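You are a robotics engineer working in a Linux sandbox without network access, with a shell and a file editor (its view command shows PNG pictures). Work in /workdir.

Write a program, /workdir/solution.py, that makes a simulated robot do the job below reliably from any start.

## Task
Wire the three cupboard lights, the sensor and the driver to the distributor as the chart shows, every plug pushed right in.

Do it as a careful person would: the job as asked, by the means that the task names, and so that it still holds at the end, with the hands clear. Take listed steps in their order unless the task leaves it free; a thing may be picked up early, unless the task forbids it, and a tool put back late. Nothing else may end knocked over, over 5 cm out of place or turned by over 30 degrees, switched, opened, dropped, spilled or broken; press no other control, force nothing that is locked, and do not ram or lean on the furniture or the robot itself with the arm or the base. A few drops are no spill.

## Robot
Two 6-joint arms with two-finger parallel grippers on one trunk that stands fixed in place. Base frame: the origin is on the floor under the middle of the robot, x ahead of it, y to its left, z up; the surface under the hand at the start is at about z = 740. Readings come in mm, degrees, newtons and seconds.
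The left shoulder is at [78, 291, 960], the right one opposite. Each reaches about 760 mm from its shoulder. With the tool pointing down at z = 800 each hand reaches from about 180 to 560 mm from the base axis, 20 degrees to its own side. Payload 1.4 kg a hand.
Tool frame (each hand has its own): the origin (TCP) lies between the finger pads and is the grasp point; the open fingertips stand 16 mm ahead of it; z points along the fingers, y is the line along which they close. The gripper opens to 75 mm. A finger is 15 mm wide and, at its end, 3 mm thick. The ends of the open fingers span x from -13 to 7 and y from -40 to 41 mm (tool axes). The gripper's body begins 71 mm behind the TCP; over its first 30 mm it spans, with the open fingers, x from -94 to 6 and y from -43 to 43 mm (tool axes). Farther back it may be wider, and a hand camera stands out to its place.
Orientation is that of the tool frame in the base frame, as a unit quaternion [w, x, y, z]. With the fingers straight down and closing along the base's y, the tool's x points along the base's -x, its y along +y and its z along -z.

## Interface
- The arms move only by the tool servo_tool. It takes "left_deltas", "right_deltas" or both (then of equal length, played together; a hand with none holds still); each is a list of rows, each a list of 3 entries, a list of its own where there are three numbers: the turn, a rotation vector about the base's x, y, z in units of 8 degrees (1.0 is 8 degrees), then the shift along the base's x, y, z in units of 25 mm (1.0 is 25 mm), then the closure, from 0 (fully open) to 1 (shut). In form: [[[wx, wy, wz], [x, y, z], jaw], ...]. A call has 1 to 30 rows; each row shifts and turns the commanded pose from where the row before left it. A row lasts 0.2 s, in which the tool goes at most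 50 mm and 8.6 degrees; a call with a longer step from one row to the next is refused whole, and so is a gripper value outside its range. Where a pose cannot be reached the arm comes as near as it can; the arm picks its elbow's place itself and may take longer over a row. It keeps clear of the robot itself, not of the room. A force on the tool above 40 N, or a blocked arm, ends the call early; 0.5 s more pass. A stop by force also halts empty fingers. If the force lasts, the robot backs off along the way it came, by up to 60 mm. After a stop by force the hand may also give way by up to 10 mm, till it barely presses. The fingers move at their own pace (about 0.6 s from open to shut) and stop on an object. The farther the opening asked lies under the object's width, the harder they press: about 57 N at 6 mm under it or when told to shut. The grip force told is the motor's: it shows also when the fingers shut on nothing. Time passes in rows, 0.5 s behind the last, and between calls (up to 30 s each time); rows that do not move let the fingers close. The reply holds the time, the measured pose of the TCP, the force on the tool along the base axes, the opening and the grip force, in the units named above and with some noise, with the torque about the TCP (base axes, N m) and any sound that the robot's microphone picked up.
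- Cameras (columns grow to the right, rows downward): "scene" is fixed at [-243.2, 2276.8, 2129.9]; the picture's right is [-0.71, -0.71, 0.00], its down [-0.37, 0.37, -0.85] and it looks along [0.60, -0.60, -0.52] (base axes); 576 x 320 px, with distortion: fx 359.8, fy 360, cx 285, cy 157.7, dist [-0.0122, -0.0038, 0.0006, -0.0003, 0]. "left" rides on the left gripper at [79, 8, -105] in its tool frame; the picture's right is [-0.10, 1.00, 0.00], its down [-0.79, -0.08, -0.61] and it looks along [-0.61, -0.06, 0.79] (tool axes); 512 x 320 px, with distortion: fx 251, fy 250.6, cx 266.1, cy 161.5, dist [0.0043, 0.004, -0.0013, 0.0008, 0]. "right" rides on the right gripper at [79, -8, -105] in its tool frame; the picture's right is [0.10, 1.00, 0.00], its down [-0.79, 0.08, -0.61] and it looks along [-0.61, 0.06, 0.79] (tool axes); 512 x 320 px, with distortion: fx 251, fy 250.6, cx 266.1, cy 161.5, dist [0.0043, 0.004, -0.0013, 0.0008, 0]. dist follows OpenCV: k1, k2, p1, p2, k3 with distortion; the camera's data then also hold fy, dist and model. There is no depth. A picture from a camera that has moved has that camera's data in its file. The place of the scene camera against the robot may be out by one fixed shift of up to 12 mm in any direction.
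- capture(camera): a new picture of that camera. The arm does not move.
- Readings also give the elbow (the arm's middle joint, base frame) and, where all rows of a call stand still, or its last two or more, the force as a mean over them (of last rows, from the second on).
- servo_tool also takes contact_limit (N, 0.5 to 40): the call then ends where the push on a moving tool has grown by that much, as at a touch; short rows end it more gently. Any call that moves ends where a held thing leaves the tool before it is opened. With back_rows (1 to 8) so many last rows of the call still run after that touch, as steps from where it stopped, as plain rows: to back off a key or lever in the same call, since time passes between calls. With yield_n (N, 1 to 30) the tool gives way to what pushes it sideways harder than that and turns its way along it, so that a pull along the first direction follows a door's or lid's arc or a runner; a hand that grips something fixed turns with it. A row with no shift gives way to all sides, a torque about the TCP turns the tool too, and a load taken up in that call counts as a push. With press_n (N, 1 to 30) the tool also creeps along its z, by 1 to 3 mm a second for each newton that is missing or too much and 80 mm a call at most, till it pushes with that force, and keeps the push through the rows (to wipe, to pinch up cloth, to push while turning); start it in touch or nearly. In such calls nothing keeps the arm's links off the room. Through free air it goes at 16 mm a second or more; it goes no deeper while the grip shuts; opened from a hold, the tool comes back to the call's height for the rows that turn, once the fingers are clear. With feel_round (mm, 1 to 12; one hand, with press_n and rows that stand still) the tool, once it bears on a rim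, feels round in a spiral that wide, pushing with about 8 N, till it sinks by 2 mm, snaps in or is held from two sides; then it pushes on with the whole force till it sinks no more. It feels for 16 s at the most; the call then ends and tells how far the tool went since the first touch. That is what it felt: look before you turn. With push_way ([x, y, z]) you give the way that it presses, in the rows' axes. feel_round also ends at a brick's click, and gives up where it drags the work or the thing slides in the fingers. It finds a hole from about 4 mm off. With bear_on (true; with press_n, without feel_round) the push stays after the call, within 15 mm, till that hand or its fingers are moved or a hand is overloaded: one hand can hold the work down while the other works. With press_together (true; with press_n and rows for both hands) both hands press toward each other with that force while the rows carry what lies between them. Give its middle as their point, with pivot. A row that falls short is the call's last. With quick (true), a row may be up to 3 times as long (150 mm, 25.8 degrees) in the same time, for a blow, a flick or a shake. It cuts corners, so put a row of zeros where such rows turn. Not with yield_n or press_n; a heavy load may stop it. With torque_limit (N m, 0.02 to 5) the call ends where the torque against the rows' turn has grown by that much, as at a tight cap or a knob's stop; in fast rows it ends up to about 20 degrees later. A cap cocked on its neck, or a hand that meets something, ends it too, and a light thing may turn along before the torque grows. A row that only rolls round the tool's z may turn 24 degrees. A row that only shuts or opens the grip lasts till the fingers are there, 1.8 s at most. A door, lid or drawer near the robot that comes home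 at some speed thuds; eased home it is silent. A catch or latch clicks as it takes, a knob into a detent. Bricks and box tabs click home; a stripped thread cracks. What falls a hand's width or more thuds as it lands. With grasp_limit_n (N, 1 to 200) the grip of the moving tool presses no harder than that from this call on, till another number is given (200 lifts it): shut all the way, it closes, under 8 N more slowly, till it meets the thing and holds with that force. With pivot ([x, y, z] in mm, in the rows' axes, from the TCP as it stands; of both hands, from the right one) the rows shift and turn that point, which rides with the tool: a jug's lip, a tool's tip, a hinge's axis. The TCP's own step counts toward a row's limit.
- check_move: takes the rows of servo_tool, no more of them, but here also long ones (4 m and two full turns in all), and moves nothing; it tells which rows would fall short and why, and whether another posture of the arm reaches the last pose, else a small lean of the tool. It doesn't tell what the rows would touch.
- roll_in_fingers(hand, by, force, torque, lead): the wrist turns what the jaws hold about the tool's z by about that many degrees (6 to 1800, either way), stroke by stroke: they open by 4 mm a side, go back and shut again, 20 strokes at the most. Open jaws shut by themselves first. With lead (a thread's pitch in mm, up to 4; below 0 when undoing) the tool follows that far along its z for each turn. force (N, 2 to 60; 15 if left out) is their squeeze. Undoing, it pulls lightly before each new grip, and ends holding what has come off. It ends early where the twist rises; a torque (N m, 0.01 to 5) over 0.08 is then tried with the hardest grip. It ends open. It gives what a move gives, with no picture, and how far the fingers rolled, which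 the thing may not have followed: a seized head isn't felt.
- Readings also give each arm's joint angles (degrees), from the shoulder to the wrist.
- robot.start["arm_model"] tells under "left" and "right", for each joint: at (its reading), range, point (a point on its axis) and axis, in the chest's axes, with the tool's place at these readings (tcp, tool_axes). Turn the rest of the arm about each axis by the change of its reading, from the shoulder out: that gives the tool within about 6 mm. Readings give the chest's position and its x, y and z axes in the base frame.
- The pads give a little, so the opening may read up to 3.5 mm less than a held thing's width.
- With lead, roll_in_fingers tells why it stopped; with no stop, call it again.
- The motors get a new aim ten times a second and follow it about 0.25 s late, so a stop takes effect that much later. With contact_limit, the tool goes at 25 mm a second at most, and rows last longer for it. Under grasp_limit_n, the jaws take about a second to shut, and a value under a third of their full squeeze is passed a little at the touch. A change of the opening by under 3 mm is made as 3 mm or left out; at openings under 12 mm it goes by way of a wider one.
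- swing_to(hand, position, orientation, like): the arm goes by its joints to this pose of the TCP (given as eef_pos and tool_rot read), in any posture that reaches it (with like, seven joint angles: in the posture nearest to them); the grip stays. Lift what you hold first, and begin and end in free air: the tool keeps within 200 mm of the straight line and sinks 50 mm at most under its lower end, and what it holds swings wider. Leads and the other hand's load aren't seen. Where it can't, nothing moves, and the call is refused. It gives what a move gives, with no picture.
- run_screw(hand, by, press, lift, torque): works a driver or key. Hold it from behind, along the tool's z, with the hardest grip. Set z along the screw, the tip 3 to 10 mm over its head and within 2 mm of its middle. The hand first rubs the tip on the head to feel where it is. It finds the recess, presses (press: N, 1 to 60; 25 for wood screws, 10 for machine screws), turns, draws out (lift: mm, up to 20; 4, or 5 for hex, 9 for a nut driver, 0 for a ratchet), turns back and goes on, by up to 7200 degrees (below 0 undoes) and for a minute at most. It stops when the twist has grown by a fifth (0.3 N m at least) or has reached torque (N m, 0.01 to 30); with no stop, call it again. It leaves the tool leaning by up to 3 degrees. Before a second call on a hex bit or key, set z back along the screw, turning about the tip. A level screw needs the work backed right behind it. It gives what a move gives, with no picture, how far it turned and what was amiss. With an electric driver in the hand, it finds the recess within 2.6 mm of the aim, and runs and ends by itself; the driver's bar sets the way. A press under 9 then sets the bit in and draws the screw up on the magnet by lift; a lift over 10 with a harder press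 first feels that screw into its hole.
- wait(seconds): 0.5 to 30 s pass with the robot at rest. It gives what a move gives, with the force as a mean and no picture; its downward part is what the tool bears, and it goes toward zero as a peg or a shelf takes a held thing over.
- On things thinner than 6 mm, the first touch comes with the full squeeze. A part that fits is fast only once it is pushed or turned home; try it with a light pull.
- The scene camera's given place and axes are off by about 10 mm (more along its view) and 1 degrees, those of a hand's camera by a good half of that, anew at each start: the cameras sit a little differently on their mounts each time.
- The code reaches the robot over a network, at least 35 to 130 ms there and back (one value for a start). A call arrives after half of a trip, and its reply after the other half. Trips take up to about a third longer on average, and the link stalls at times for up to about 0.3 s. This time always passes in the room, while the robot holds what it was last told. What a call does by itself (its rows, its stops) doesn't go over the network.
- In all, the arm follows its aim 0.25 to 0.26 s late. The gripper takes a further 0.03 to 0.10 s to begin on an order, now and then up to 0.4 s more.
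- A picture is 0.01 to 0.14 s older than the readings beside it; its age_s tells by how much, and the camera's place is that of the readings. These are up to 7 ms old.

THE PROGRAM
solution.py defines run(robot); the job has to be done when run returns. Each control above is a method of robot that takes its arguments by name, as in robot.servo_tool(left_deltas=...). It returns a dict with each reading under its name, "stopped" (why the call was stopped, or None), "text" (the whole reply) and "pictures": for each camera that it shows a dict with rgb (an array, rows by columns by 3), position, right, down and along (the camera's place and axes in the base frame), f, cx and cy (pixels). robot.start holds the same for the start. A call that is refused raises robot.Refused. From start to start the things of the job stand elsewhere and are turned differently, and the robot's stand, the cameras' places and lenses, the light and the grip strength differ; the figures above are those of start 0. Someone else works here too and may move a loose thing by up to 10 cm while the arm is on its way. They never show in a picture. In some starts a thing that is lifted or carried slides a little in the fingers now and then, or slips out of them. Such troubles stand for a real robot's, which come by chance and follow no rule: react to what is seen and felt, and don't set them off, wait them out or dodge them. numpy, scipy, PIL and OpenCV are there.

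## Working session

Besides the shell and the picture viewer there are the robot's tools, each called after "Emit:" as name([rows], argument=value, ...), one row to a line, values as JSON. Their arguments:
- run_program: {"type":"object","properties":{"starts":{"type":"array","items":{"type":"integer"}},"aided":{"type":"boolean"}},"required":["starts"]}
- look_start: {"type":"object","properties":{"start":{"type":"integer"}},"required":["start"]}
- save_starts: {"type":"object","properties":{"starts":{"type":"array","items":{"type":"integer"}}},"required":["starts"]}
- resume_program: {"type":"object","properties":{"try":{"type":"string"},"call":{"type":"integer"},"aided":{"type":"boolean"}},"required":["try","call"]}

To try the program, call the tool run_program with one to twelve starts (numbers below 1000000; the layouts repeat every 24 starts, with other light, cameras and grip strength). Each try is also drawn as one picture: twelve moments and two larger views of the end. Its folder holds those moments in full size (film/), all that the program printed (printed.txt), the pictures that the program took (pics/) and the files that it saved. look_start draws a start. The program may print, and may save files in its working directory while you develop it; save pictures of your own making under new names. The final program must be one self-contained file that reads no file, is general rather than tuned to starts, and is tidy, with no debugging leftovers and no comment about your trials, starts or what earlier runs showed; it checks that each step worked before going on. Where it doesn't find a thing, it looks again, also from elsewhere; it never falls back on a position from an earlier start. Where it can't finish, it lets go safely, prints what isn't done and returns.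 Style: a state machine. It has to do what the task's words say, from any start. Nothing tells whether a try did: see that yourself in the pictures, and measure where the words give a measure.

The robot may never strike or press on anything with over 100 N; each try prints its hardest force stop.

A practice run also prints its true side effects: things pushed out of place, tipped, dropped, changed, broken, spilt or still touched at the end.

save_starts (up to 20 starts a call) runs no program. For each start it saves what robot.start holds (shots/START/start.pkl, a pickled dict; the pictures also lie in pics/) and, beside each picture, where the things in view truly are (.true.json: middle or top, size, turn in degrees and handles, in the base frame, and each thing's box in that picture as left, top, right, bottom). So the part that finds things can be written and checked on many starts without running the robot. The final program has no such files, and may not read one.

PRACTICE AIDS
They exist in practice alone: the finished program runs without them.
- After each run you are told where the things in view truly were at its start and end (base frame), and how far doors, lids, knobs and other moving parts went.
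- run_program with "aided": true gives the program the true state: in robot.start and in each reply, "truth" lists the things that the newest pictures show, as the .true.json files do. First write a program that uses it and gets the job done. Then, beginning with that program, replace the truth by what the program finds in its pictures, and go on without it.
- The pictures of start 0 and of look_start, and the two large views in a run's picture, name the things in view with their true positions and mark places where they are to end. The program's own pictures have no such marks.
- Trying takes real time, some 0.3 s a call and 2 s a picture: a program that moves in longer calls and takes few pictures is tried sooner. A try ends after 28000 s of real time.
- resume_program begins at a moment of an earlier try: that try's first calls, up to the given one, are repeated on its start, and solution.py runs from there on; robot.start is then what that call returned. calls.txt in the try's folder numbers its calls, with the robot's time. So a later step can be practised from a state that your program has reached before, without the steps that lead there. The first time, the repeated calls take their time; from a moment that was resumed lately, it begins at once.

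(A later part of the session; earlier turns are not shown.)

```bash
cd /workdir && cat src/e_board.py src/f_chart.py src/g_leads.py
```

```text
# ----------------------------------------------------------------------------------------------------------------
# The board. Its frame: ahead of the boxes' faces, to the left of the distributor's middle, and height
# ----------------------------------------------------------------------------------------------------------------

SOCKET_HEIGHT, PLATE_TOP = TABLE + 31.0, TABLE + 18.0
PLATE = (-4.0, -276.0, 344.0)  # front, right end, left end
LAMPS = (297.0, 213.0, -223.0)
SENSOR, DRIVER = 139.0, -144.0
TERMINALS = {"S": 80.0, "1": 48.0, "2": 16.0, "3": -16.0, "4": -48.0, "IN": -80.0}
# Each box as (middle, width, depth, brightness).
BOXES = [(left, 70, 80, 0.55) for left in LAMPS] + [(SENSOR, 50, 50, -0.4), (0, 200, 56, 1.0), (DRIVER, 60, 110, 1.0)]
BACK_WALL = 112.0  # the chart and other tall things stand behind this


def mosaic(views, points, image_of=lambda view: view.log, sharpness=4.0, least=0.0):
    """What the views show at these points, the near and steep ones counting most, and how well each point is seen."""
    total, weights, best = 0.0, 1e-12, 0.0
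    for view in views:
        values, seen = view.sample(points, image_of(view))
        offset = view.eye - points
        quality = seen * np.maximum(200.0 * offset[..., 2] / (offset ** 2).sum(-1), 0.0)
        weight = (quality > least) * quality ** sharpness
        total, weights, best = total + values * weight[..., None], weights + weight, np.maximum(best, quality)
    return (total / weights[..., None]).astype(np.float32), best


def colourfulness(log_rgb):
    return norm(log_rgb - log_rgb.mean(-1, keepdims=True), -1)


class Board:
    """Where the plate with the lamps, the sensor, the distributor and the driver lies."""

    def __init__(self, origin, heading):
        self.origin, self.heading = vec(origin[:2], 0.0), heading

    @property
    def axes(self):
        return frame(self.heading)

    def place(self, ahead, left, height=SOCKET_HEIGHT):
        return self.origin + np.stack(np.broadcast_arrays(ahead, left, height), -1) @ self.axes.T

    def local(self, points):
        return (points - self.origin) @ self.axes

    def plan(self, ahead, left, height, shape, step=1.0):
        """A level raster, seen from the robot, that starts at this far left corner."""
        return Grid(self.place(ahead, left, height), -self.axes[:, 0], -self.axes[:, 1], shape, step)

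    @staticmethod
    def pattern(step):
        """The tops of the boxes as (brightness, colourfulness), from 84 mm ahead and 340 mm left."""
        ahead, left = np.meshgrid(84 - np.arange(0, 88, step), 340 - np.arange(0, 604, step), indexing="ij")
        picture = np.zeros(ahead.shape + (2,), np.float32)
        picture[..., 0] = 0.3
        for middle, width, depth, brightness in BOXES:
            picture[(abs(left - middle) < width / 2) & (ahead > 0) & (ahead < depth), 0] = brightness
        for middle in LAMPS:
            picture[np.hypot(left - middle, ahead - 52) < 25, 0] = 1.1
            picture[(abs(left - middle) < 28) & (abs(ahead - 12.5) < 8.5), 1] = 0.8
        return picture

    @classmethod
    def find(cls, views):
        """The board where the pattern of its boxes fits best, and how well it fits (1 at the most)."""
        best = (-1.0, cls((450.0, 0.0), 0.0))
        for step, turns, depth, width in ((6.0, np.arange(-60, 61, 3.0), 400, 800), (2.0, np.arange(-3, 3.1, 0.5), 100, 360)):
            pattern, around = blur(cls.pattern(step), 0.7), best[1]
            for heading in around.heading + turns:
                grid = cls(around.origin, heading).plan(depth + 20, width + 30, BOX_TOP,
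                                                        (int(2 * depth / step) - 2, int(2 * width / step)), step)
                colour, quality = mosaic(views, grid.points())
                picture = np.dstack([colour.mean(2), 2.0 * np.minimum(colourfulness(colour), 0.4)])
                picture[quality == 0] = np.median(picture[quality > 0], 0) if quality.any() else 0.0
                fits = np.nan_to_num(cv2.matchTemplate(blur(picture, 0.7), pattern, cv2.TM_CCOEFF_NORMED))
                row, column = np.unravel_index(fits.argmax(), fits.shape)
                if fits.max() > best[0] or best[1] is around:
                    best = (fits.max(), cls(grid.place(row + 84 / step, column + 340 / step), heading))
        return best[1], best[0]

    def sight(self, view, left, reach):
        """Where the view shows the open socket that is expected here, as (left, height) on the faces, or None."""
        step, half = 0.5, int((reach + 7) / 0.5)
        offsets = step * np.arange(-half, half + 1)
        colour, seen = view.sample(self.place(0.0, left + offsets, SOCKET_HEIGHT + offsets[:, None]))
        grey = colour.mean(2)
        distance = np.hypot(offsets, offsets[:, None])
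        usable = shrink(seen, 7) & (distance <= reach)
        if not usable.any():
            return None
        weight = seen.astype(np.float32)
        depth = np.where(usable, masked_blur(grey, weight, 7.0) - masked_blur(grey, weight, 2.5), -1.0)
        row, column = np.unravel_index(depth.argmax(), depth.shape)
        around = np.hypot(offsets - offsets[column], offsets[:, None] - offsets[row])
        rim = grey[seen & (around > 4.5) & (around < 6.5)]
        contrast = np.median(rim) - grey[row, column]
        if contrast < 0.2 or np.percentile(rim, 90) - np.percentile(rim, 10) > 0.6 * contrast:
            return None
        mass = np.maximum(np.median(rim) - 0.4 * contrast - grey, 0.0) * (around < 5.0)
        if (mass[~shrink(seen, 1)] > 0).any():
            return None
        return np.array([left + (mass * offsets).sum() / mass.sum(),
                         SOCKET_HEIGHT + (mass * offsets[:, None]).sum() / mass.sum()])

    def sightings(self, view, sockets, reach):
        """(socket, where it is seen) for those of these sockets that the view shows near and square enough."""
        eye = self.local(view.eye)
        near = [left for left in sockets if 0.55 * norm(eye - [0, left, SOCKET_HEIGHT]) < -eye[0] < 290]
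        return [(left, seen) for left in near if (seen := self.sight(view, left, reach)) is not None]

    def refine(self, views, sockets):
        """Moves the board to where its sockets are seen. Returns how many sightings agree."""
        agree = 0
        for reach in (8.0, 5.0, 3.0):
            rows, errors = [], []
            for view in views:
                eye = self.local(view.eye)
                for left, seen in self.sightings(view, sockets, reach):
                    slope = (eye[1:] - seen) / -eye[0]
                    rows += [[slope[0], 1.0, -slope[0] * left, 0.0], [slope[1], 0.0, -slope[1] * left, 1.0]]
                    errors += list(seen - [left, SOCKET_HEIGHT])
            if len(errors) < 12:
                return 0
            rows, errors, weight = np.array(rows), np.array(errors), np.ones(len(errors))
            for _ in range(6):
                shift = np.linalg.solve(rows.T * weight @ rows + np.diag([0.01, 0.01, 500.0, 4.0]),
                                        rows.T * weight @ errors)
                weight = 1.0 / (1.0 + (errors - rows @ shift) ** 2)
            self.origin, self.heading = self.place(shift[0], shift[1], 0.0), self.heading + math.degrees(shift[2])
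            agree = int((weight > 0.4).sum() // 2)
            note("board", self.origin, round(self.heading, 2), shift, len(errors) // 2, agree, (1.48 * np.median(abs(errors - rows @ shift))).round(2))  #DBG
        return agree

    def clearance(self, points):
        """How far each point is from the table, the board and the things behind it."""
        ahead, left, height = np.moveaxis(self.local(points), -1, 0)
        beside = np.maximum(np.maximum(left - PLATE[2], PLATE[1] - left), 0.0)

        def outside(front, top):
            gaps = np.stack([front - ahead, height - top, np.where(beside > 0, beside, -np.inf)])
            return np.where(gaps.max(0) > 0, norm(np.maximum(gaps, 0.0), 0), gaps.max(0))

        return np.minimum.reduce([height - TABLE, BACK_WALL - ahead, outside(PLATE[0], PLATE_TOP),
                                  outside(0.0, BOX_TOP), outside(25.0, BOX_TOP + 6.0)])
# ----------------------------------------------------------------------------------------------------------------
# The chart: five rows, each a coloured label, a line, a dot and the name of a terminal
# ----------------------------------------------------------------------------------------------------------------

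CHART_FOOT, CHART_LEAN = 138.0, 33.0
DIGITS = "1234"


def tint(log_rgb, paper):
    """The typical colour of some pixels against that of white paper, without their brightness."""
    colour = np.median(log_rgb, 0) - paper
    return colour - colour.mean()


def find_dots(ink):
    """The (row, column) of the chart's five dots in a picture of it at 1 mm a pixel, or None."""
    above, below = [np.roll(blur(ink, 1.5), shift, 0) for shift in (-14, 14)]
    dots = cv2.dilate(cv2.erode(ink, disc(4)) - np.maximum(above, below), disc(2))
    best, found = 0.15, None
    for pitch, slant in itertools.product(np.arange(40.0, 51.0), np.arange(-6.0, 7.0)):
        offsets = np.outer(np.arange(-2, 3), (pitch, slant)).astype(int)
        weakest = np.min([np.roll(dots, -offset, (0, 1)) for offset in offsets], 0)[105:-105, 250:-60]
        if weakest.max() > best:
            best, found = weakest.max(), offsets + np.unravel_index(weakest.argmax(), weakest.shape) + (105, 250)
    return found


def read_digit(window, prints):
    """The digit whose print on the distributor looks like this part of the chart, or None."""
    likeness = [max(cv2.matchTemplate(window, cv2.resize(digit, None, fx=scale, fy=scale), cv2.TM_CCOEFF_NORMED).max()
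                    for scale in (0.62, 0.68, 0.74)) for digit in prints]
    second, first = np.sort(likeness)[-2:]
    note("   digit", np.round(likeness, 2))  #DBG
    return DIGITS[np.argmax(likeness)] if first > 0.65 and first > second + 0.08 else None


def read_chart(view, board, views):
    """The terminal for each lamp as this view shows the chart, or None. The other views show the boxes' tops."""
    up = board.axes @ frame(0.0, 90.0 - CHART_LEAN)[:, 0]
    grid = Grid(board.place(CHART_FOOT, 540.0, TABLE) + 350.0 * up, -up, -board.axes[:, 1], (380, 520))
    colour, seen = view.sample(grid.points())
    grey = colour.mean(2)
    ink = (blur(cv2.dilate(grey, disc(14)), 5.0) - grey) * seen
    dots = find_dots(ink)
    if dots is None:
        return None
    along = np.arange(-140.0, -25.0)
    slope = max(np.arange(-0.15, 0.15, 0.005), key=lambda rise: lookup(
        blur(ink, 1.5), dots[:, 1:] + along, dots[:, :1] + rise * along).mean())
    paper = np.median(np.vstack([colour[row - 15:row + 15, column + 50:column + 70].reshape(-1, 3)
                                 for row, column in dots[:3]]), 0)
    along, across = np.meshgrid(np.arange(-250, -160), np.arange(-13, 14))
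    labels = []
    for row, column in dots:
        cells = ((row + slope * along + across).astype(int).clip(0, len(grey) - 1), (column + along).clip(0))
        labels.append(tint(colour[cells][seen[cells]], paper) if seen[cells].mean() > 0.25 else np.zeros(3))

    def top(ahead, left, shape):
        return mosaic(views, board.plan(ahead, left, BOX_TOP, shape, 0.5).points())[0]

    prints = [top(34.0, TERMINALS[digit] + 11.0, (56, 44)).mean(2) for digit in DIGITS]
    white = np.median(top(54.0, 90.0, (100, 360)).reshape(-1, 3), 0)
    wiring = {}
    for lamp in LAMPS:
        label = tint(top(20.0, lamp + 26.0, (30, 104)).reshape(-1, 3), white)
        alike = [each @ label / (max(norm(each), 0.12) * max(norm(label), 0.1)) for each in labels]
        note("   lamp", lamp, np.round(alike, 2), label)  #DBG
        row, column = dots[np.argmax(alike)]
        window = np.s_[max(row - 26, 0):row + 27, column + 8:column + 54]
        if max(alike) < 0.75 or seen[window].mean() < 0.95:
            return None
        wiring[lamp] = read_digit(grey[window], prints)
    return wiring if len(set(wiring.values()) - {None}) == len(LAMPS) else None
# ----------------------------------------------------------------------------------------------------------------
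# Plugs and leads on the table. A plug's frame: the middle of its body, x along the pin
# ----------------------------------------------------------------------------------------------------------------

COLOURS = WHITE, BLACK, RED = ("white", "black", "red")
HALF_LENGTH, HALF_WIDTH, TAIL, CABLE_RADIUS = 13.0, 6.5, 10.0, 1.75
PIN = {WHITE: 10.0, BLACK: 15.0, RED: 10.0}
CABLE = {WHITE: 430.0, BLACK: 265.0, RED: 245.0}  # from tail to tail, or to the driver
WORST_MISFIT = 70.0
GREEN = np.float32([-0.2, 1.0, -0.8])
TABLE_FRONT, TABLE_RIGHT, TABLE_LEFT = -248.0, -440.0, 505.0
BODY = np.array(list(itertools.product((-HALF_LENGTH, HALF_LENGTH), *[(-HALF_WIDTH, HALF_WIDTH)] * 2)))


class Plug:
    """A plug and how it lies; fit tells how clearly it was seen."""

    def __init__(self, colour, centre, axes, fit=0.0):
        self.colour, self.centre, self.axes, self.fit = colour, vec(centre), axes, fit

    @property
    def heading(self):
        return heading_of(self.axes[:, 0])

    def place(self, along, left=0.0, up=0.0):
        return self.centre + np.stack(np.broadcast_arrays(along, left, up), -1) @ self.axes.T

    def __repr__(self):  #DBG
        return f"<{self.colour} {self.centre.round(1)} h{self.heading:.0f} f{self.fit:.2f}>"  #DBG


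def on_table(local, margin=0.0):
    """Whether these places, in the board's frame, lie on the free part of the table."""
    ahead, left = local[..., 0], local[..., 1]
    plate = (ahead > PLATE[0] - margin) & (left > PLATE[1] - margin) & (left < PLATE[2] + margin)
    return ((ahead > TABLE_FRONT + margin) & (ahead < BACK_WALL - margin) & (left > TABLE_RIGHT + margin)
            & (left < TABLE_LEFT - margin) & ~plate)


def paints(view, board):
    """How white, black and red each pixel is against the table around it, in three channels of about 0 to 1.

    A shadow is as green as the table, which tells it from a black plug.
    """
    colour = np.log(blur(view.rgb.astype(np.float32), 0.6) + 3.0)
    small = cv2.resize(colour, None, fx=0.25, fy=0.25, interpolation=cv2.INTER_AREA)
    pixels = 4.0 * np.indices(small.shape[:2])[::-1].reshape(2, -1).T + 1.5
    places = view.on_plane(pixels, UP * TABLE)
    free, inner = [(on_table(board.local(places), margin) & ((places - view.eye) @ view.axes[:, 2] > 0))
                   .reshape(small.shape[:2]).astype(np.float32) for margin in (0.0, 3.0)]
    table = inner * shrink(view.open_mask(), 4)[2::4, 2::4]
    if table.sum() < 30:
        return np.zeros_like(colour)
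    ground = np.broadcast_to(np.median(small[table > 0], 0), small.shape)
    for spread, sigma in ((0.3, 8.0), (0.16, 4.0), (0.12, 3.0)):
        weight = table * np.exp(-((small - ground) ** 2).mean(2) / spread ** 2 - (((small - ground) @ GREEN) / 0.1) ** 2)
        ground = (blur(small * weight[..., None], sigma) + 0.02 * ground) / (blur(weight, sigma) + 0.02)[..., None]
    ground, free = [cv2.resize(image, view.rgb.shape[1::-1], interpolation=cv2.INTER_LINEAR) for image in (ground, free)]
    relief = colour - ground
    light, red = relief.mean(2), np.clip((relief[..., 0] - relief[..., 1:].mean(2) - 0.3) / 0.7, 0.0, 1.0)
    grey = np.clip(-blur(relief @ GREEN, 0.6) / 0.17, -0.2, 1.1) * np.clip(1.0 - 3.0 * red, 0.0, 1.0)
    dark = np.clip((-light - 0.1) / 0.3, 0.0, 1.0)
    white = (1.0 - dark) * (0.4 * grey + 0.6 * np.clip(light / 0.45, -0.2, 1.1) * (red < 0.2))
    black = 0.75 * grey * dark + 0.3 * np.clip((-light - 0.3) / 0.6, 0.0, 1.0) * (red < 0.2)
    return np.dstack([white, black, red]) * (0.4 + 0.6 * free[..., None])


def plug_fit(view, image, centres, axes, margin):
    """How well plugs in these poses fit one channel of a view's paints, and what share of each one is in view."""
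    eye = np.einsum("nij,ni->nj", axes, view.eye - centres)

    def shade(points):
        values, seen = view.sample(centres[:, None] + np.einsum("nij,pj->npi", axes, points), image)
        return values, seen.astype(np.float32)

    def step(points, normal):
        (inner, seen), (outer, seen_too) = shade(points - margin * normal), shade(points + margin * normal)
        return ((inner - outer) * seen * seen_too).sum(1) / np.maximum((seen * seen_too).sum(1), 0.5 * len(points))

    top, seen = shade(np.array([(x, y, HALF_WIDTH) for x in np.linspace(-10, 10, 5) for y in (-4, 0, 4)]))
    top = np.minimum(top, 1.0)
    fit = (top * seen).sum(1) / np.maximum(seen.sum(1), 1.0)
    for axis, sign in itertools.product((0, 1), (-1, 1)):
        normal, half = sign * np.eye(3)[axis], BODY[-1, axis]
        spots = np.linspace(-11, 11, 7) if axis else (-5.0, -3.5, 3.5, 5.0)
        edge = half * normal + np.outer(spots, np.eye(3)[1 - axis])
        shown = np.clip((eye @ normal - half) / np.maximum(eye[:, 2], 1.0) * HALF_WIDTH / margin, 0.0, 1.0)
        upper, lower = step(edge + HALF_WIDTH * UP, normal), step(edge - (HALF_WIDTH - 1.0) * UP, normal)
        fit = fit + (0.4 if axis else 0.3) * (np.maximum(upper, -0.1) + shown * np.maximum(lower, 0.0))
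    for weight, spots in ((0.35, [(-16, -2, 2), (-16, 2, 2), (-19, 0, 3), (-22, 0, 2), (-27, 0, 0), (-32, 0, -1)]),
                          (-0.35, [(17, -3.5, 0), (17, 3.5, 0), (21, 0, 0), (26, 0, 0), (30, 0, 0), (34, 0, -1)])):
        values, there = shade(np.array(spots, float))
        fit = fit + weight * (np.clip(values, 0.0, 1.0) * there).mean(1)
    return fit, seen.mean(1)


class Scan:
    """What some views of the table show of the plugs and leads."""

    def __init__(self, views, board):
        self.views, self.board = views, board
        self.paints = {view: paints(view, board) for view in views}

    def picture(self, grid):
        """The paints on a raster, and how well each cell is seen."""
        return mosaic(self.views, grid.points(), self.paints.get)

    def fits(self, colour, centres, axes, margin):
        middle = centres.mean(0)
        rated = [(view.sample(middle)[1] * (view.eye[2] - TABLE) / norm(view.eye - middle) ** 2, view) for view in self.views]
        total, weights = np.zeros(len(centres)), np.full(len(centres), 1e-30)
        for quality, view in sorted(rated, key=lambda pair: -pair[0])[:3]:
            if quality > 0:
                image = np.ascontiguousarray(self.paints[view][..., COLOURS.index(colour)])
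                fit, share = plug_fit(view, image, centres, axes, margin)
                weight = quality ** 2 * (share.mean() ** 4 + 1e-3)
                total, weights = total + weight * fit, weights + weight
        return total / weights

    def search(self, plug, reach, step, turns, margin):
        """The best of the poses around that of a plug."""
        shifts = np.arange(-reach, reach + 0.01, step)
        centres = plug.place(*np.meshgrid(shifts, shifts)).reshape(-1, 3)
        axes = np.array([frame(plug.heading + angle) for angle in turns])
        centres, axes = np.repeat(centres, len(axes), 0), np.tile(axes, (len(centres), 1, 1))
        fits = self.fits(plug.colour, centres, axes, margin)
        return Plug(plug.colour, centres[fits.argmax()], axes[fits.argmax()], fits.max())

    def sharpen(self, plug):
        plug = self.search(plug, 3.0, 1.0, np.arange(-12, 13, 4), 1.6)
        return self.search(plug, 1.0, 0.5, np.arange(-3, 4, 1.5), 1.2)

    def plugs(self, colour, around=None, reach=None):
        """All that may be plugs of a colour, the clearest first."""
        if around is None:
            grid = self.board.plan(60, TABLE_LEFT, TABLE + 11.0, (215, 630), 1.5)
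        else:
            grid = Grid(vec(around[:2] + reach, TABLE + 11.0), (-1, 0, 0), (0, -1, 0), (int(reach / 0.75),) * 2, 1.5)
        picture, quality = self.picture(grid)
        inside = on_table(self.board.local(grid.points()), -4.0) & (quality > 0.2)
        solid = blur(cv2.morphologyEx(np.clip(picture[..., COLOURS.index(colour)], 0, 1) * inside, cv2.MORPH_OPEN, disc(2)), 4.0)
        peaks = np.argwhere((solid == cv2.dilate(solid, disc(5))) & (solid > 0.12))
        found = []
        for row, column in sorted(peaks, key=lambda peak: -solid[tuple(peak)])[:16]:
            plug = Plug(colour, vec(grid.place(row, column)[:2], TABLE + HALF_WIDTH), np.eye(3))
            plug = self.search(plug, 7.5, 2.5, np.arange(0, 360, 15), 2.4)
            reverse = Plug(colour, plug.centre, frame(plug.heading + 180))
            found.append(max(self.sharpen(plug), self.sharpen(reverse), key=lambda each: each.fit))
        distinct = []
        for plug in sorted(found, key=lambda each: -each.fit):
            if on_table(self.board.local(plug.centre), 2.0) and not any(overlap(plug, other) for other in distinct):
                distinct.append(plug)
        return distinct

    def misfits(self, plugs):
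        """For each two of these white plugs, how badly a white cable of the right length fits between their tails."""
        grid = self.board.plan(20.0, TABLE_LEFT, TABLE + 3.0, (290, 945))
        picture, quality = self.picture(grid)
        gaps = np.where(quality > 0.2, 1.0 - np.clip(blur(picture[..., 0], 0.7) / 0.7, 0.0, 1.0), 0.6).astype(np.float32)
        tails, ways = [np.array([complex(*grid.cell(plug.place(along))) for plug in plugs])
                       for along in (-HALF_LENGTH - TAIL, -HALF_LENGTH - TAIL - 1.0)]
        ways = ways - tails
        costs = np.empty((len(plugs), len(plugs)))
        for k, (tail, way) in enumerate(zip(tails, ways)):
            ends, courses, cost = trace(gaps, tail, way, CABLE[WHITE])
            miss = (ends[:, None] - tails) / ways
            costs[k] = (cost[:, None] + (miss.real / 3.0) ** 2 + (miss.imag / 2.0) ** 2
                        + (np.angle(-courses[:, None] / ways, deg=True) / 15.0) ** 2).min(0)
        return np.minimum(0.5 * (costs + costs.T), WORST_MISFIT)


def trace(gaps, start, way, length):
    """The ends, last directions and costs of the smooth lines of that length that keep best off the gaps.

    Places and directions are complex numbers: row + i * column.
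    """
    count, bends = round(length / 6.0), np.array([-24.0, -12.0, -4.0, 0.0, 4.0, 12.0, 24.0])
    ends, ways, costs = np.array([start]), np.array([way]), np.zeros(1)
    for _ in range(count):
        ways = ways[:, None] * np.exp(1j * np.radians(bends))
        middles, ends = [(ends[:, None] + ways * part * length / count).ravel() for part in (0.5, 1.0)]
        costs = (costs[:, None] + (bends / 22.0) ** 2).ravel() + sum(lookup(gaps, p.imag, p.real) for p in (middles, ends))
        ways, order = ways.ravel(), costs.argsort()
        cells = np.round(ends.real / 2.0) + 1e3 * np.round(ends.imag / 3.0) + 1e6 * np.round(np.angle(ways, deg=True) / 10.0)
        keep = order[np.sort(np.unique(cells[order], return_index=True)[1])[:1500]]
        ends, ways, costs = ends[keep], ways[keep], costs[keep]
    return ends, ways, costs


def overlap(plug, other):
    axis, other_axis = [each.place(np.linspace(-14, 8, 6)) for each in (plug, other)]
    return norm(axis[:, None, :2] - other_axis[:, :2], 2).min() < 8.0
```

```bash
cd /workdir && cat src/h_plans.py src/i_wiring.py dev/hooks.py dev/build.py dev/lr.py dev/pic.py dev/lg.sh dev/t6.py dev/t4.py dev/t5.py dev/t1.py
```

```text
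# ----------------------------------------------------------------------------------------------------------------
# Plans: how to take a plug, and where to lay it down first if no hand can bring it to its socket as it lies
# ----------------------------------------------------------------------------------------------------------------

OPEN_GAP = 22.0
CROWDED = -48.0  # a plug nearer to the boxes than this would end under other plugs
CAMERA_BOX = np.array(list(itertools.product((63.0, 95.0), (-26.0, 26.0), (-121.0, -89.0))))


@functools.lru_cache(maxsize=None)
def hand_points(gap):
    """Points all over the fingers, the gripper's body and the camera, in the tool frame."""
    return np.array([a + part * (b - a) for piece in finger_slices(gap) + [CAMERA_BOX]
                     for a, b in itertools.combinations(piece, 2) for part in (0.0, 0.15, 0.35, 0.65, 1.0)])


def seat(board, colour, left, height=SOCKET_HEIGHT, out=0.0, roll=0.0):
    """A plug in line with a socket, so far out of it."""
    return Plug(colour, board.place(-HALF_LENGTH - out, left, height), frame(board.heading, 0.0, roll))


class Grip:
    """A way to hold a plug: the pose of an arm's tool in the plug's frame."""

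    def __init__(self, arm, tcp, tool, gap=OPEN_GAP):
        self.arm, self.tcp, self.tool, self.gap = arm, tcp, tool, gap
        self.wedged = False

    @classmethod
    def astride(cls, arm, tool, along, height, side=0.0, gap=OPEN_GAP):
        """The grip with the fingertips on both sides of this place on a lying plug, so high over the table."""
        tips = np.array([(x, y, FINGERTIP[2]) for x in (FINGER[0][1], FINGER_BACK) for y in (-gap / 2, gap / 2)]) @ tool.T
        return cls(arm, vec(along, side, height - HALF_WIDTH) - vec(tips.mean(0)[:2], tips[:, 2].min()), tool, gap)

    def closed(self, tcp, tool, plug):
        """The grip that comes of shutting the fingers in this pose, which centre and straighten the plug."""
        ahead = plug.axes[:, 0] @ tool * [1, 0, 1]
        ahead, side = ahead / norm(ahead), vec(0, np.sign(self.tool[1, 1]), 0)
        axes = np.array([ahead, side, np.cross(ahead, side)])
        return Grip(self.arm, axes @ ((tcp - plug.centre) @ tool * [1, 0, 1]), axes, self.gap)

    @property
    def on_cable(self):
        return (self.tcp + self.tool @ FINGERTIP)[0] < -HALF_LENGTH - TAIL

    def pose(self, plug):
        return plug.place(*self.tcp), plug.axes @ self.tool

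    def point(self, along):
        """A point on the plug's axis in the tool frame."""
        return (vec(along, 0, 0) - self.tcp) @ self.tool

    def held(self, colour):
        """Where the plug in the hand is now."""
        tcp, tool = self.arm.true_pose()
        return Plug(colour, tcp + tool @ self.point(0.0), tool @ self.tool.T)


class Plan:
    """Take a plug with a grip, then lay it down as goal shows or, with no goal, plug it in leaning by roll."""

    def __init__(self, cost, grip, roll=0.0, goal=None):
        self.cost, self.grip, self.roll, self.goal = cost, grip, roll, goal


class Planner:
    """Finds plans for one plug among the other plugs, loose and seated."""

    def __init__(self, arms, board, plug, socket, loose, seated, failures):
        self.arms, self.board, self.plug, self.socket = arms, board, plug, socket
        self.loose, self.seated = loose, seated
        self.along, self.height = ((-3.0, 3.0), (-6.0, 5.0), (-1.0, 2.0))[failures % 3]
        self.by_cable = failures % 4 == 2
        self.entries = sorted(self.ways_in(), key=lambda plan: plan.cost)

    def strain(self, grip, plug):
        """A cost for holding a plug in this pose; infinite where the arm or the room does not allow it."""
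        tcp, tool = grip.pose(plug)
        room = grip.arm.room(tcp, tool)
        if room < 1.5:
            return math.inf
        local = hand_points(round(grip.gap))
        points = tcp + local @ tool.T
        margin = 0.04 * (FINGERTIP[2] - local[:, 2]) - (1.5 if grip.wedged else 0.0)
        if (self.board.clearance(points) < margin).any() or any(self.touches(points, p, 35.0) for p in self.seated):
            return math.inf
        return 4.0 / room + 3.0 * sum(self.touches(points, other, 0.0) for other in self.loose)

    @staticmethod
    def touches(points, plug, below):
        """Whether any point lies in a plug or so far below it."""
        along, left, up = ((points - plug.centre) @ plug.axes).T
        return ((np.abs(along + 3.0) < 18.0) & (np.abs(left) < 8.0) & (up < 8.0) & (up > -8.0 - below)).any()

    def ways_in(self):
        """The grips, with the hand's lean, in which an arm can push the plug into its socket."""
        for arm, tilt in itertools.product(self.arms, (30, 22, 38)):
            grip = Grip.astride(arm, tool_axes(0.0, tilt), self.along, self.height)
            costs = [(abs(roll) / 10.0 + max(self.strain(grip, seat(self.board, self.plug.colour, self.socket, out=out, roll=roll))
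                                             for out in (0.0, 35.0)), roll) for roll in (0, -12, 12, -24, 24)]
            cost, roll = min(costs)
            if cost < math.inf:
                yield Plan(cost + abs(tilt - 30) / 20.0, grip, roll)

    def direct(self, plug):
        """The best plan that takes a plug from this pose straight to the socket, or None."""
        plans = [Plan(way.cost + self.strain(way.grip, plug), way.grip, way.roll) for way in self.entries]
        return min((plan for plan in plans if plan.cost < math.inf), key=lambda plan: plan.cost, default=None)

    def grips(self):
        """The grips that can lift the plug, whichever way round, as plans without a goal."""
        along, height = (-HALF_LENGTH - TAIL - 11.0, 0.7) if self.by_cable else (self.along, self.height)
        for arm, spin in itertools.product(self.arms, (0, 180)):
            for tilt, roll in itertools.product((10, -10, 30, 42), (0, -14, 14)):
                grip = Grip.astride(arm, tool_axes(spin, tilt, roll), along, height)
                yield Plan(abs(tilt - 10) / 30.0 + abs(roll) / 10.0 + self.strain(grip, self.plug), grip)
            grip = self.wedge(arm, spin, along)
            if grip:
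                yield Plan(2.0 + self.strain(grip, self.plug), grip)

    def wedge(self, arm, spin, along):
        """For a plug that lies along the plate: the grip with one finger sliding down the plate's front."""
        board, plug = self.board, self.plug
        way = math.copysign(90.0, wrap(plug.heading + spin - board.heading))
        ahead, left = board.local(plug.place(along))[:2]
        if ahead < -38.0 or abs(wrap(plug.heading + spin - board.heading - way)) > 35.0:
            return None
        gap = max(OPEN_GAP, PLATE[0] - ahead + HALF_WIDTH + 4.0)
        tool = plug.axes.T @ tool_axes(board.heading + way, 0.0, -math.copysign(14.0, way))
        middle = (board.place(PLATE[0] - FINGER[0][2] - 0.485 * gap, left) - plug.centre) @ plug.axes
        grip = Grip.astride(arm, tool, middle[0], 1.2, middle[1], gap)
        grip.wedged = True
        return grip

    def places(self, scan, anchor, taut):
        """Poses to lay the plug down in, each with a cost for the cable's bend, its pull and what lies there."""
        board, plug = self.board, self.plug
        grid = board.plan(0.0, TABLE_LEFT, TABLE + 3.0, (130, 475), 2.0)
        clutter = np.clip(scan.picture(grid)[0].max(2) - 0.25, 0.0, 1.0)
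        footprint = np.meshgrid(np.arange(-24.0, 30.0, 3.0), np.arange(-18.0, 19.0, 3.0))
        needed = wrap(board.heading - plug.heading)
        turns = [0.0] + [angle * math.copysign(1.0, needed) for angle in np.arange(20.0, abs(needed) + 10.0, 15.0)]
        for angle in turns:
            chord = 110.0 * np.sinc(angle / 360.0)
            natural = plug.centre - 110.0 * level(plug.heading) + chord * level(plug.heading + angle / 2)
            for shift in itertools.product(np.arange(-140.0, 141.0, 20.0), repeat=2):
                goal = Plug(plug.colour, natural + vec(shift, 0.0), frame(plug.heading + angle))
                local = board.local(goal.centre)
                stretch = -math.inf if anchor is None else norm(goal.place(-HALF_LENGTH - TAIL - 25.0) - anchor) + 25.0
                stretch -= CABLE[plug.colour]
                if local[0] < CROWDED - 20.0 and on_table(local, 35.0) and not (taut and stretch > -25.0):
                    rows, columns = grid.cell(goal.place(*footprint))
                    yield (norm(shift) / 40.0 + abs(angle) / 60.0 + max(stretch, 0.0) / 60.0
                           + 40.0 * lookup(clutter, columns, rows).mean()
                           + 5.0 * any(norm(other.centre - goal.centre) < 45.0 for other in self.loose)), goal

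    def detour(self, scan, anchor, taut):
        """A plan that lays the plug where it can go on to its socket, or else on the way to such a place; or None."""
        plans = sorted((plan for plan in self.grips() if plan.cost < math.inf), key=lambda plan: plan.cost)[:8]
        closed = [plan.grip.closed(*plan.grip.pose(self.plug), self.plug) for plan in plans]

        def carry(cost, goal):
            return min((Plan(cost + plan.cost + self.strain(grip, goal), plan.grip, goal=goal)
                        for plan, grip in zip(plans, closed)), key=lambda plan: plan.cost)

        if not plans:
            return None
        places = sorted(self.places(scan, anchor, taut), key=lambda place: place[0])
        best = Plan(math.inf, None)
        for cost, goal in places:
            if cost + plans[0].cost > best.cost - 1.0:
                break
            spring = math.copysign(5.0 + abs(wrap(goal.heading - self.plug.heading)) / 6.0, wrap(goal.heading - self.board.heading))
            onward = self.direct(Plug(goal.colour, goal.centre, frame(goal.heading + spring)))
            if onward and self.direct(goal):
                best = min(best, carry(cost + onward.cost, goal), key=lambda plan: plan.cost)
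        if best.cost < math.inf:
            return best
        stage = self.board.place(-110.0, self.socket)
        places = [(0.3 * cost + norm(goal.centre - stage) / 40.0 + abs(wrap(goal.heading - self.board.heading)) / 20.0, goal)
                  for cost, goal in places if norm(goal.centre - self.plug.centre) > 30.0]
        onward = (carry(*place) for place in sorted(places, key=lambda place: place[0]))
        return next((plan for plan in onward if plan.cost < math.inf), None)
# ----------------------------------------------------------------------------------------------------------------
# The wiring: which plugs belong to one lead, and which socket each of them is to go to
# ----------------------------------------------------------------------------------------------------------------

LEAST_FIT = {WHITE: 1.25, BLACK: 1.05, RED: 1.2}


class End:
    """One end of a lead: its plug as last seen, or the socket that it sits in."""

    def __init__(self, colour):
        self.colour, self.plug, self.socket = colour, None, None
        self.in_sight, self.failures, self.handled = False, 0, 0


def pairings(items):
    """All ways to split the items into pairs."""
    if not items:
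        yield []
    for k in range(1, len(items)):
        for rest in pairings(items[1:k] + items[k + 1:]):
            yield [(items[0], items[k])] + rest


class Wiring:
    """What is known of the five leads."""

    def __init__(self, board, chart):
        self.board = board
        self.circuits = [(lamp, TERMINALS[chart[lamp]]) for lamp in LAMPS]
        self.ends = [End(colour) for colour in [WHITE] * 6 + [BLACK] * 2 + [RED]]
        self.misfit = np.full((6, 6), 0.5 * WORST_MISFIT)

    def loose(self, colour=None):
        return [end for end in self.ends if end.socket is None and colour in (None, end.colour)]

    def seated(self):
        return [seat(self.board, end.colour, end.socket) for end in self.ends if end.socket is not None]

    def update(self, scan):
        """Recognises the loose plugs in a new scan and follows the white cables between them."""
        for colour in COLOURS:
            ends = self.loose(colour)
            found = [plug for plug in scan.plugs(colour) if plug.fit > LEAST_FIT[colour]] if ends else []
            note("scan", colour, len(ends), [(self.board.local(p.centre)[:2].round().tolist(), round(p.heading), round(float(p.fit), 1)) for p in found[:len(ends) + 1]])  #DBG
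            found = found[:len(ends)]
            moved = [[math.sqrt(norm(end.plug.centre - plug.centre) + 0.5 * abs(wrap(end.plug.heading - plug.heading)))
                      if end.plug else 9.0 for plug in found] for end in ends]
            for end in ends:
                end.in_sight = False
            for row, column in zip(*optimize.linear_sum_assignment(np.reshape(moved, (len(ends), len(found))))):
                ends[row].plug, ends[row].in_sight = found[column], True
        seen = [k for k, end in enumerate(self.ends[:6]) if end.socket is None and end.in_sight]
        if len(seen) > 1:
            self.misfit[np.ix_(seen, seen)] += 0.6 * (scan.misfits([self.ends[k].plug for k in seen])
                                                      - self.misfit[np.ix_(seen, seen)])

    def left_of(self, end):
        return end.socket if end.socket is not None else self.board.local(end.plug.centre)[1] if end.plug else 0.0

    def share_out(self, leads, circuits):
        """The cheapest way to give each lead a circuit, as (cost, [(end, socket), ...]); seated ends stay."""
        options = []
        for order in itertools.permutations(leads):
            for flips in itertools.product((1, -1), repeat=len(leads)):
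                pairs = [pair for lead, flip, circuit in zip(order, flips, circuits) for pair in zip(lead[::flip], circuit)]
                if all(end.socket in (None, socket) for end, socket in pairs):
                    options.append((sum((self.left_of(end) - socket) ** 2 for end, socket in pairs), pairs))
        return min(options, key=lambda option: option[0], default=(math.inf, []))[1]

    def leads(self):
        """Each lead as a list of (end, socket), in the order of work, and how sure the white ends' pairing is."""
        options = []
        for pairs in pairings(list(range(6))):
            white = self.share_out([[self.ends[k] for k in pair] for pair in pairs], self.circuits)
            if white:
                options.append((sum(self.misfit[pair] for pair in pairs), white))
        (cost, white), *others = sorted(options, key=lambda option: option[0])
        leads = [self.share_out([self.ends[6:8]], [(SENSOR, TERMINALS["S"])]), white[0:2], white[2:4], white[4:6],
                 [(self.ends[8], TERMINALS["IN"])]]
        begun = next((lead for lead in leads[1:4] if sum(end.socket is None for end, _ in lead) == 1), [])
        margin = min((other - cost for other, pairs in others if not set(begun) <= set(pairs)), default=math.inf)
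        return sorted(leads, key=lambda lead: lead is not begun), margin
# ---- development hooks ----
import pickle as _pk, time as _tm, traceback as _tb, glob as _gl, os as _os
_LOG = []; _CALLS = []; _T = [0.0]
def note(*a):
    _LOG.append(f"[{len(_CALLS)} {_T[0]:.0f}s] " + " ".join(str(x) for x in a))
def _history(folder):
    """start and calls of an earlier try, each picture with the name of its file"""
    start, calls = _pk.load(open(f"{folder}/calls.pkl", "rb"))
    files = sorted([f for f in _gl.glob(f"{folder}/pics/*.png") if not _os.path.basename(f).startswith("000_")], key=lambda f: int(_os.path.basename(f).split("_")[0]))
    own = [p for c in calls if not isinstance(c[2], str) for p in c[2]["pictures"].values() if "file" not in p]
    for p, f in zip(own, files[len(files) - len(own):]):
        p["file"] = f
    return start, calls
class _End(BaseException):
    pass
class _Rec:
    def __init__(s, r, resume=None):
        s._r = r; s._old = []
        s.Refused = r.Refused if r else type("Refused", (Exception,), {})
        if resume:
            s.start, s._old = _history(resume[0]); s._old = s._old[:resume[1]]
        else:
            s.start = r.start
    def __getattr__(s, n):
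        def f(**k):
            if len(_CALLS) < len(s._old):
                name, kw, c = s._old[len(_CALLS)]
                if name != n or set(kw) != set(k):
                    note("DIVERGED", name, list(kw), n, list(k)); print(_LOG[-1]); raise _End()
                _CALLS.append((name, kw, c))
                if isinstance(c, str): raise s.Refused(c)
                r = dict(c); r["pictures"] = {h: dict(p, rgb=cv2.imread(p["file"])[:, :, ::-1].copy()) for h, p in c["pictures"].items()}
            elif s._r is None:
                raise _End()
            else:
                try:
                    r = getattr(s._r, n)(**k)
                except s._r.Refused as e:
                    _CALLS.append((n, k, str(e))); raise
                c = dict(r); c["pictures"] = {h: {a: b for a, b in p.items() if a != "rgb"} for h, p in r.get("pictures", {}).items()}
                _CALLS.append((n, k, c))
            _T[0] = r.get("t", _T[0])
            if r.get("stopped"): note("  stopped:", r["stopped"][:110])
            return r
        return f
_VIEWS = {}; _JOB = []
_vi = View.__init__
def _view_init(self, *a):
    _vi(self, *a); self.call = len(_CALLS); _VIEWS[len(_CALLS)] = self
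    for k in [k for k in _VIEWS if 0 < k < len(_CALLS) - 40 and _VIEWS[k].rgb is not None and _JOB and _JOB[0].wiring and _VIEWS[k] not in _JOB[0].views and not (_JOB[0].table and _VIEWS[k] in _JOB[0].table.views)]:
        _VIEWS[k].rgb = _VIEWS[k].log = _VIEWS[k]._open = None
View.__init__ = _view_init
_ji = Job.__init__
def _job_init(self, *a):
    _JOB.append(self); _ji(self, *a)
Job.__init__ = _job_init
def _dump_views(path):
    job = _JOB[0]
    _pk.dump(dict(board=job.board and (job.board.origin, job.board.heading), arms={a.hand: dict(model=a.model, eye=a.eye, hand_margin=a.hand_margin) for a in job.arms},
                  views={k: dict({n: x for n, x in v.__dict__.items() if n not in ("rgb", "log", "_open", "arm")}, hand=v.arm.hand) for k, v in _VIEWS.items() if k}), open(path, "wb"))
_run = run
def run(robot):
    np.set_printoptions(precision=2, suppress=True, linewidth=220)
    rec = _Rec(robot, _RESUME)
    try:
        _run(rec)
    except (Exception, _End):
        note(_tb.format_exc()); print(_tb.format_exc()[-600:])
    note("cpu", _tm.process_time()); _dump_views("views.pkl")
    _pk.dump((dict(rec.start), _CALLS), open("calls.pkl", "wb")); open("log.txt", "w").write("\n".join(_LOG) + "\n")
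import glob,sys,re
# build.py final | build.py dev [experiment.py|-] [run n]
def source(extra=None,final=False,resume=None):
    parts=[open(f).read().rstrip('\n')+'\n' for f in sorted(glob.glob('/workdir/src/*.py'))]
    s='\n\n'.join(parts)
    if final: return ''.join(l for l in s.splitlines(True) if not l.rstrip().endswith('#DBG'))
    if extra and extra!='-':
        for e in extra.split(','): s+='\n\n'+open(e).read()
    return s+f'\n\n_RESUME = {resume!r}\n'+open('/workdir/dev/hooks.py').read()
if __name__=='__main__':
    a=sys.argv+[None]*3
    s=source(a[2],a[1]=='final',('/workdir/runs/'+a[3],int(a[4])) if a[3] else None); compile(s,'solution.py','exec'); open('/workdir/solution.py','w').write(s); print(len(s.splitlines()),'lines')
"""lr: R=Run(name): .board .arms .view(call) .groups() of consecutive scans"""
exec(open('/workdir/dev/ld.py').read())
import re
class Run:
    def __init__(s,name):
        s.d='/workdir/runs/'+name; s.name=name; s.start,s.calls=m._history(s.d); s.D=pickle.load(open(s.d+'/views.pkl','rb')); s.board=Board(*s.D['board'])
        s.arms=[Arm(s.start,h) for h in HANDS]
        for a in s.arms: a.__dict__.update(s.D['arms'][a.hand])
        s.log=open(s.d+'/log.txt').read().splitlines()
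    def view(s,k):
        v=View.__new__(View); v.__dict__.update(s.D['views'][k]); v.arm=s.arms[HANDS.index(v.hand)]; v._open=None
        v.rgb=cv2.imread(s.calls[k-1][2]['pictures'][v.hand]['file'])[:,:,::-1].copy(); v.log=np.log(v.rgb.astype(np.float32)+10); return v
    def states(s,name):
        """lists of capture calls within each visit of that state"""
        marks=[(int(l[1:].split()[0]),l.split('== ')[1].strip()) for l in s.log if '] == ' in l]+[(10**6,'')]
        return [g for (a,n),(b,_) in zip(marks,marks[1:]) if n==name and (g:=[k for k in s.D['views'] if a<k<=b])]
def outline(im,v,p,colour,k=1,off=(0,0)):
    pts=np.column_stack(v.project(p.place(*BODY.T))); pts=(pts-off+.5)*k-.5
    for i,j in itertools.combinations(range(8),2):
        if (BODY[i]!=BODY[j]).sum()==1 and (BODY[i,2]>0 or BODY[j,2]>0): cv2.line(im,np.int32(pts[i]*8),np.int32(pts[j]*8),colour,1,cv2.LINE_AA,3)
    a=(np.column_stack(v.project(p.place(np.array([13,13+PIN[p.colour]]))))-off+.5)*k-.5; cv2.line(im,np.int32(a[0]*8),np.int32(a[1]*8),colour,1,cv2.LINE_AA,3)
"""pic.py run scale cols call[@x0,y0,x1,y1]... : pictures taken at these calls (log numbering), turned upright"""
import sys,pickle,glob,os,cv2,numpy as np
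run='/workdir/runs/'+sys.argv[1]; k=float(sys.argv[2]); cols=int(sys.argv[3])
start,calls=pickle.load(open(f'{run}/calls.pkl','rb'))
files=sorted([f for f in glob.glob(f'{run}/pics/*.png') if not os.path.basename(f).startswith('000_')],key=lambda f:int(os.path.basename(f).split('_')[0]))
own=[(i,p) for i,c in enumerate(calls,1) if not isinstance(c[2],str) for p in c[2]['pictures'].values()]
new=[p for i,p in own if 'file' not in p]
for p,f in zip(new,files[len(files)-len(new):]): p['file']=f
F={i:p['file'] for i,p in own}; ims=[]
for a in sys.argv[4:]:
    n,_,box=a.partition('@')
    ns=[i for i in F if int(n.split('-')[0])<=i<=int(n.split('-')[1])] if '-' in n else [max(i for i in F if i<=int(n))]
    for n in ns:
        im=cv2.imread(F[n])[::-1,::-1]
        if box: x0,y0,x1,y1=map(int,box.split(',')); im=im[y0:y1,x0:x1]
        im=cv2.resize(np.ascontiguousarray(im),None,fx=k,fy=k,interpolation=cv2.INTER_CUBIC)
        if os.environ.get('G'): im=np.uint8(255*(im/255.)**float(os.environ['G']))
        cv2.putText(im,str(n),(3,14),0,.5,(0,255,255),1); ims.append(im)
h=max(i.shape[0] for i in ims)+2; w=max(i.shape[1] for i in ims)+2; M=np.zeros((h*-(-len(ims)//cols),w*cols,3),'u1')
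for j,i in enumerate(ims): M[j//cols*h:j//cols*h+i.shape[0],j%cols*w:j%cols*w+i.shape[1]]=i
cv2.imwrite('/workdir/view/a.png',M)
#!/bin/bash
# lg.sh run from_call [width]
awk -F'[][ ]' -v n=$2 '!/^\[/ || $2>=n' /workdir/runs/$1/log.txt | grep -v '   settle' | cut -c1-${3:-260}
exec(open('/workdir/dev/lr.py').read())
out=[]
for n in sys.argv[1:]:
    R=Run(n); b=R.board
    for g in R.states('INSPECT')[:16]:
        v=R.view(g[0]); c=v.on_plane(np.column_stack(v.project((v.eye+205*v.tool@GAZE)[None])),UP*746.5)[0]; S=Scan([v],b)
        P=sorted([p for col in COLOURS for p in S.plugs(col,c,45)],key=lambda p:-p.fit)
        u,w=v.project(c); u=int(np.clip(u,45,467)); w=int(np.clip(w,45,275)); im=zoom(255*(v.rgb[w-45:w+45,u-45:u+45]/255)**.7,2.2).clip(0,255).astype('u1')
        for p in P:
            if p.fit>.9: outline(im,v,p,(0,255,0) if p.fit>1.3 else (255,200,0),2.2,(u-45,w-45))
        cv2.putText(im,f'{g[0]} '+' '.join(f'{p.fit:.1f}' for p in P[:3]),(2,12),0,.45,(255,255,0)); out.append(im)
save(out,9,'b')
exec(open('/workdir/dev/ld.py').read())
np.set_printoptions(precision=0)
for s in (2,4,5,9,13,14,0):
    V,b,A=load(s); S=Scan([v for v in V if v.tag=='lead'],b); P=sorted(S.plugs(WHITE)[:6],key=lambda p:(abs(wrap(p.heading-90))>90,-p.centre[0]))
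    print(s,[b.local(p.centre)[:2].round() for p in P])
    for L in (428,432,436,440):
        m.CABLE[WHITE]=L; t=time.time(); C=S.misfits(P); print('  ',L,round(time.time()-t,1),*C[:3,3:])
exec(open('/workdir/dev/ld.py').read())
np.set_printoptions(precision=0)
def desc(p,b):
    if p is None: return 'None'
    g=p.grip; z=g.tool[:,2]
    return f"{g.arm.hand[0]} c{p.cost:.1f} z{z.round(2).tolist()} rev{int(g.tool[1,1]<0)} w{int(g.wedged)} roll{p.roll}"+(f" -> {b.local(p.goal.centre)[:2]} h{p.goal.heading:.0f}" if p.goal else '')
for s in map(int,sys.argv[1:]):
    V,b,A=load(s); S=Scan([v for v in V if v.tag=='lead'],b); P=S.plugs(WHITE)[:6]+S.plugs(BLACK)[:2]+S.plugs(RED)[:1]; print(s,b.origin)
    for p in P:
        l=b.local(p.centre); left=l[1]>100
        for sock in {WHITE:(297,) if left else (16,-223),BLACK:(139,) if left else (80,),RED:(-80,)}[p.colour]:
            t=time.time(); pl=Planner(A,b,p,sock,[q for q in P if q is not p],[],0); d=pl.direct(p)
            r=pl.detour(S,b.place(0,-144) if p.colour==RED else None,p.colour==RED) if d is None or l[0]>CROWDED else None
            print('  ',p.colour,l[:2],round(p.heading),sock,'|',desc(d,b),'|',desc(r,b),round(time.time()-t,1))
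exec(open('/workdir/dev/ld.py').read()); exec(open('/workdir/dev/truth.py').read())
out=[]
for s in (2,4,5,8,9,13,14,20,0):
    V,b,A=load(s); W=[v for v in V if v.tag=='lead']; t=time.time()
    S=Scan(W,b); t1=time.time()-t; g=b.plan(20,520,746.5,(310,900)); c,q=S.picture(g); im=np.clip(60+150*(c@[[1,1,1],[-.4,-.4,1],[1,-.4,-.4]]),0,255).astype('u1')
    T=true_plugs(s); E=[]; print(s,end=' ')
    for col,n in zip(COLOURS,(6,2,1)):
        P=S.plugs(col); print(col,' '.join(f'{p.fit:.2f}' for p in P[:n]),'|',' '.join(f'{p.fit:.2f}' for p in P[n:n+3]),end='  ')
        for k,p in enumerate(P):
            pts=np.array(g.cell(p.place(np.array([-13,13,23,13,-13]),np.array([7,7,0,-7,-7]))))[::-1].T
            cv2.polylines(im,[np.int32(pts*8)],True,(0,255,0) if k<n else (255,255,0),1,cv2.LINE_AA,3)
            if k<n:
                tt=[c for c in T if T[c]==col and norm(vec(c)-p.centre)<25]
                if tt: E.append((p.place((PIN[col]-10)/2)[:2],min(tt,key=lambda c:norm(vec(c)-p.centre))[:2]))
    a,c=map(np.array,zip(*E)); M=cv2.estimateAffinePartial2D(a,c,method=cv2.LMEDS)[0]; r=a@M[:,:2].T+M[:,2]-c
    print('\n    t',round(t1,2),round(time.time()-t,1),len(a),'res',np.abs(r).max(0),r.std(0)); out.append(im)
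save(out,2)
```

View /workdir/start0/pics/000_left.png

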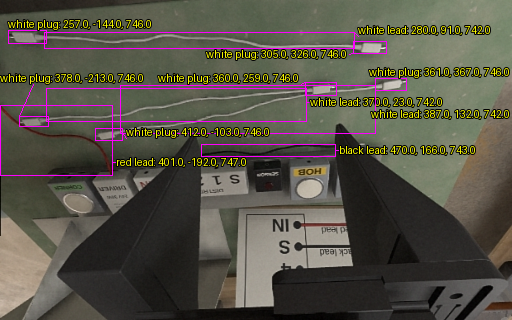

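```bash
cd /workdir && cat dev/ld.py dev/t3.py dev/truth.py && ls runs | tail -30 && ls *.pkl dev/*.pkl 2>/dev/null; ls runs/015_start24; time python3 dev/t1.py
```

```text
import sys; sys.path.insert(0,'/workdir/dev')
from rp import *
import time,json
m=module(); globals().update({k:v for k,v in m.__dict__.items() if not k.startswith('_')})
def load(s):
    D=pickle.load(open(f'/workdir/dev/D{s}.pkl','rb'))
    for v in D['V']: v.log=np.log(v.rgb.astype(np.float32)+10)
    return D['V'],D['board'],D['arms']
def save(ims,cols=1,name='a'):
    ims=[np.clip(np.dstack([i]*3) if i.ndim==2 else i,0,255).astype('u1') for i in ims]
    h=max(i.shape[0] for i in ims)+2; w=max(i.shape[1] for i in ims)+2; M=np.zeros((h*-(-len(ims)//cols),w*cols,3),'u1')
    for k,i in enumerate(ims): M[k//cols*h:k//cols*h+i.shape[0],k%cols*w:k%cols*w+i.shape[1]]=i
    cv2.imwrite(f'/workdir/view/{name}.png',M[:,:,::-1])
def zoom(i,k): return cv2.resize(np.ascontiguousarray(i),None,fx=k,fy=k,interpolation=cv2.INTER_CUBIC)
exec(open('/workdir/dev/ld.py').read())
out=[]
for s in map(int,sys.argv[1:]):
    V,b,A=load(s); W=[v for v in V if v.tag in('lead',)]
    g=b.plan(60,520,742,(320,900)); c,q=mosaic(W,g.points(),lambda v:v.rgb.astype(np.float32)); out.append(c)
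save(out,2)
import json,glob,re
def true_plugs(s):
    T={}
    for f in glob.glob(f'/workdir/shots/{s%24}/pics/*.true.json'):
        for t in json.load(open(f))['things']:
            if 'plug' in t['name']: T[tuple(t['centre'])]=t['name'].split()[0]
    return T
002_start1
004_start0
005_start0
005_start1
005_start27
006_start4
007_start0
007_start3
008_start0
008_start11
008_start13
008_start14
008_start16
008_start2
008_start20
008_start4
008_start5
008_start6
008_start8
008_start9
009_start0
010_start0
011_start0
012_start0
013_start0
014_start0
015_start24
015_start29
015_start33
dev/D0.pkl
dev/D11.pkl
dev/D13.pkl
dev/D14.pkl
dev/D16.pkl
dev/D2.pkl
dev/D20.pkl
dev/D4.pkl
dev/D5.pkl
dev/D6.pkl
dev/D8.pkl
dev/D9.pkl
dev/pose0.pkl
dev/pose1.pkl
dev/pose27.pkl
calls.pkl
calls.txt
film
film.png
log.txt
pics
printed.txt
solution.py
views.pkl
2 white 2.42 2.41 2.38 2.31 2.04 2.00 | 1.24 1.14 1.02  black 1.68 1.02 |   red 1.92 | 0.68  
    t 0.23 3.2 9 res [3.03 3.17] [1.08 1.03]
4 white 2.37 2.30 2.19 2.03 1.82 1.75 | 1.25 1.16 1.14  black 1.76 1.62 |   red 1.99 | 0.61  
    t 0.17 2.6 9 res [1.15 0.93] [0.63 0.4 ]
5 white 2.33 2.30 2.27 2.27 2.22 2.19 | 1.20 1.19 0.88  black 1.73 1.59 |   red 2.25 | 0.58  
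    t 0.18 2.5 9 res [1.73 1.58] [0.91 0.66]
8 white 2.21 2.07 2.03 1.33 |   black 1.59 0.57 | 0.32  red 2.07 | 0.64  
    t 0.09 1.9 5 res [0.63 0.7 ] [0.43 0.37]
9 white 2.21 2.20 2.18 2.14 2.08 2.08 | 1.16 1.08 0.91  black 1.71 1.48 |   red 1.86 |   
    t 0.23 3.0 9 res [1.02 0.55] [0.62 0.3 ]
13 white 2.34 2.30 2.16 2.16 2.02 1.40 | 1.30 1.06 0.66  black 1.65 1.56 |   red 2.13 | 0.67  
    t 0.16 2.5 9 res [0.9  0.77] [0.62 0.4 ]
14 white 2.28 2.20 2.14 2.14 1.89 1.64 | 1.18 1.07 1.01  black 1.68 1.17 |   red 2.04 |   
    t 0.17 2.9 8 res [6.16 6.72] [2.09 2.29]
20 white 2.37 2.12 1.24 0.87 |   black 1.40 1.05 | 0.47  red 2.06 | 0.60 0.57  
    t 0.11 2.1 6 res [3.94 3.64] [2.26 1.82]
0 white 2.30 2.27 2.24 2.16 2.04 1.95 | 1.24 1.05 0.91  black 1.42 1.27 | 0.54 0.53  red 2.15 |   
    t 0.21 4.2 9 res [2.34 1.26] [1.24 0.61]
real	0m25.765s
user	0m24.389s
sys	0m0.645s
```

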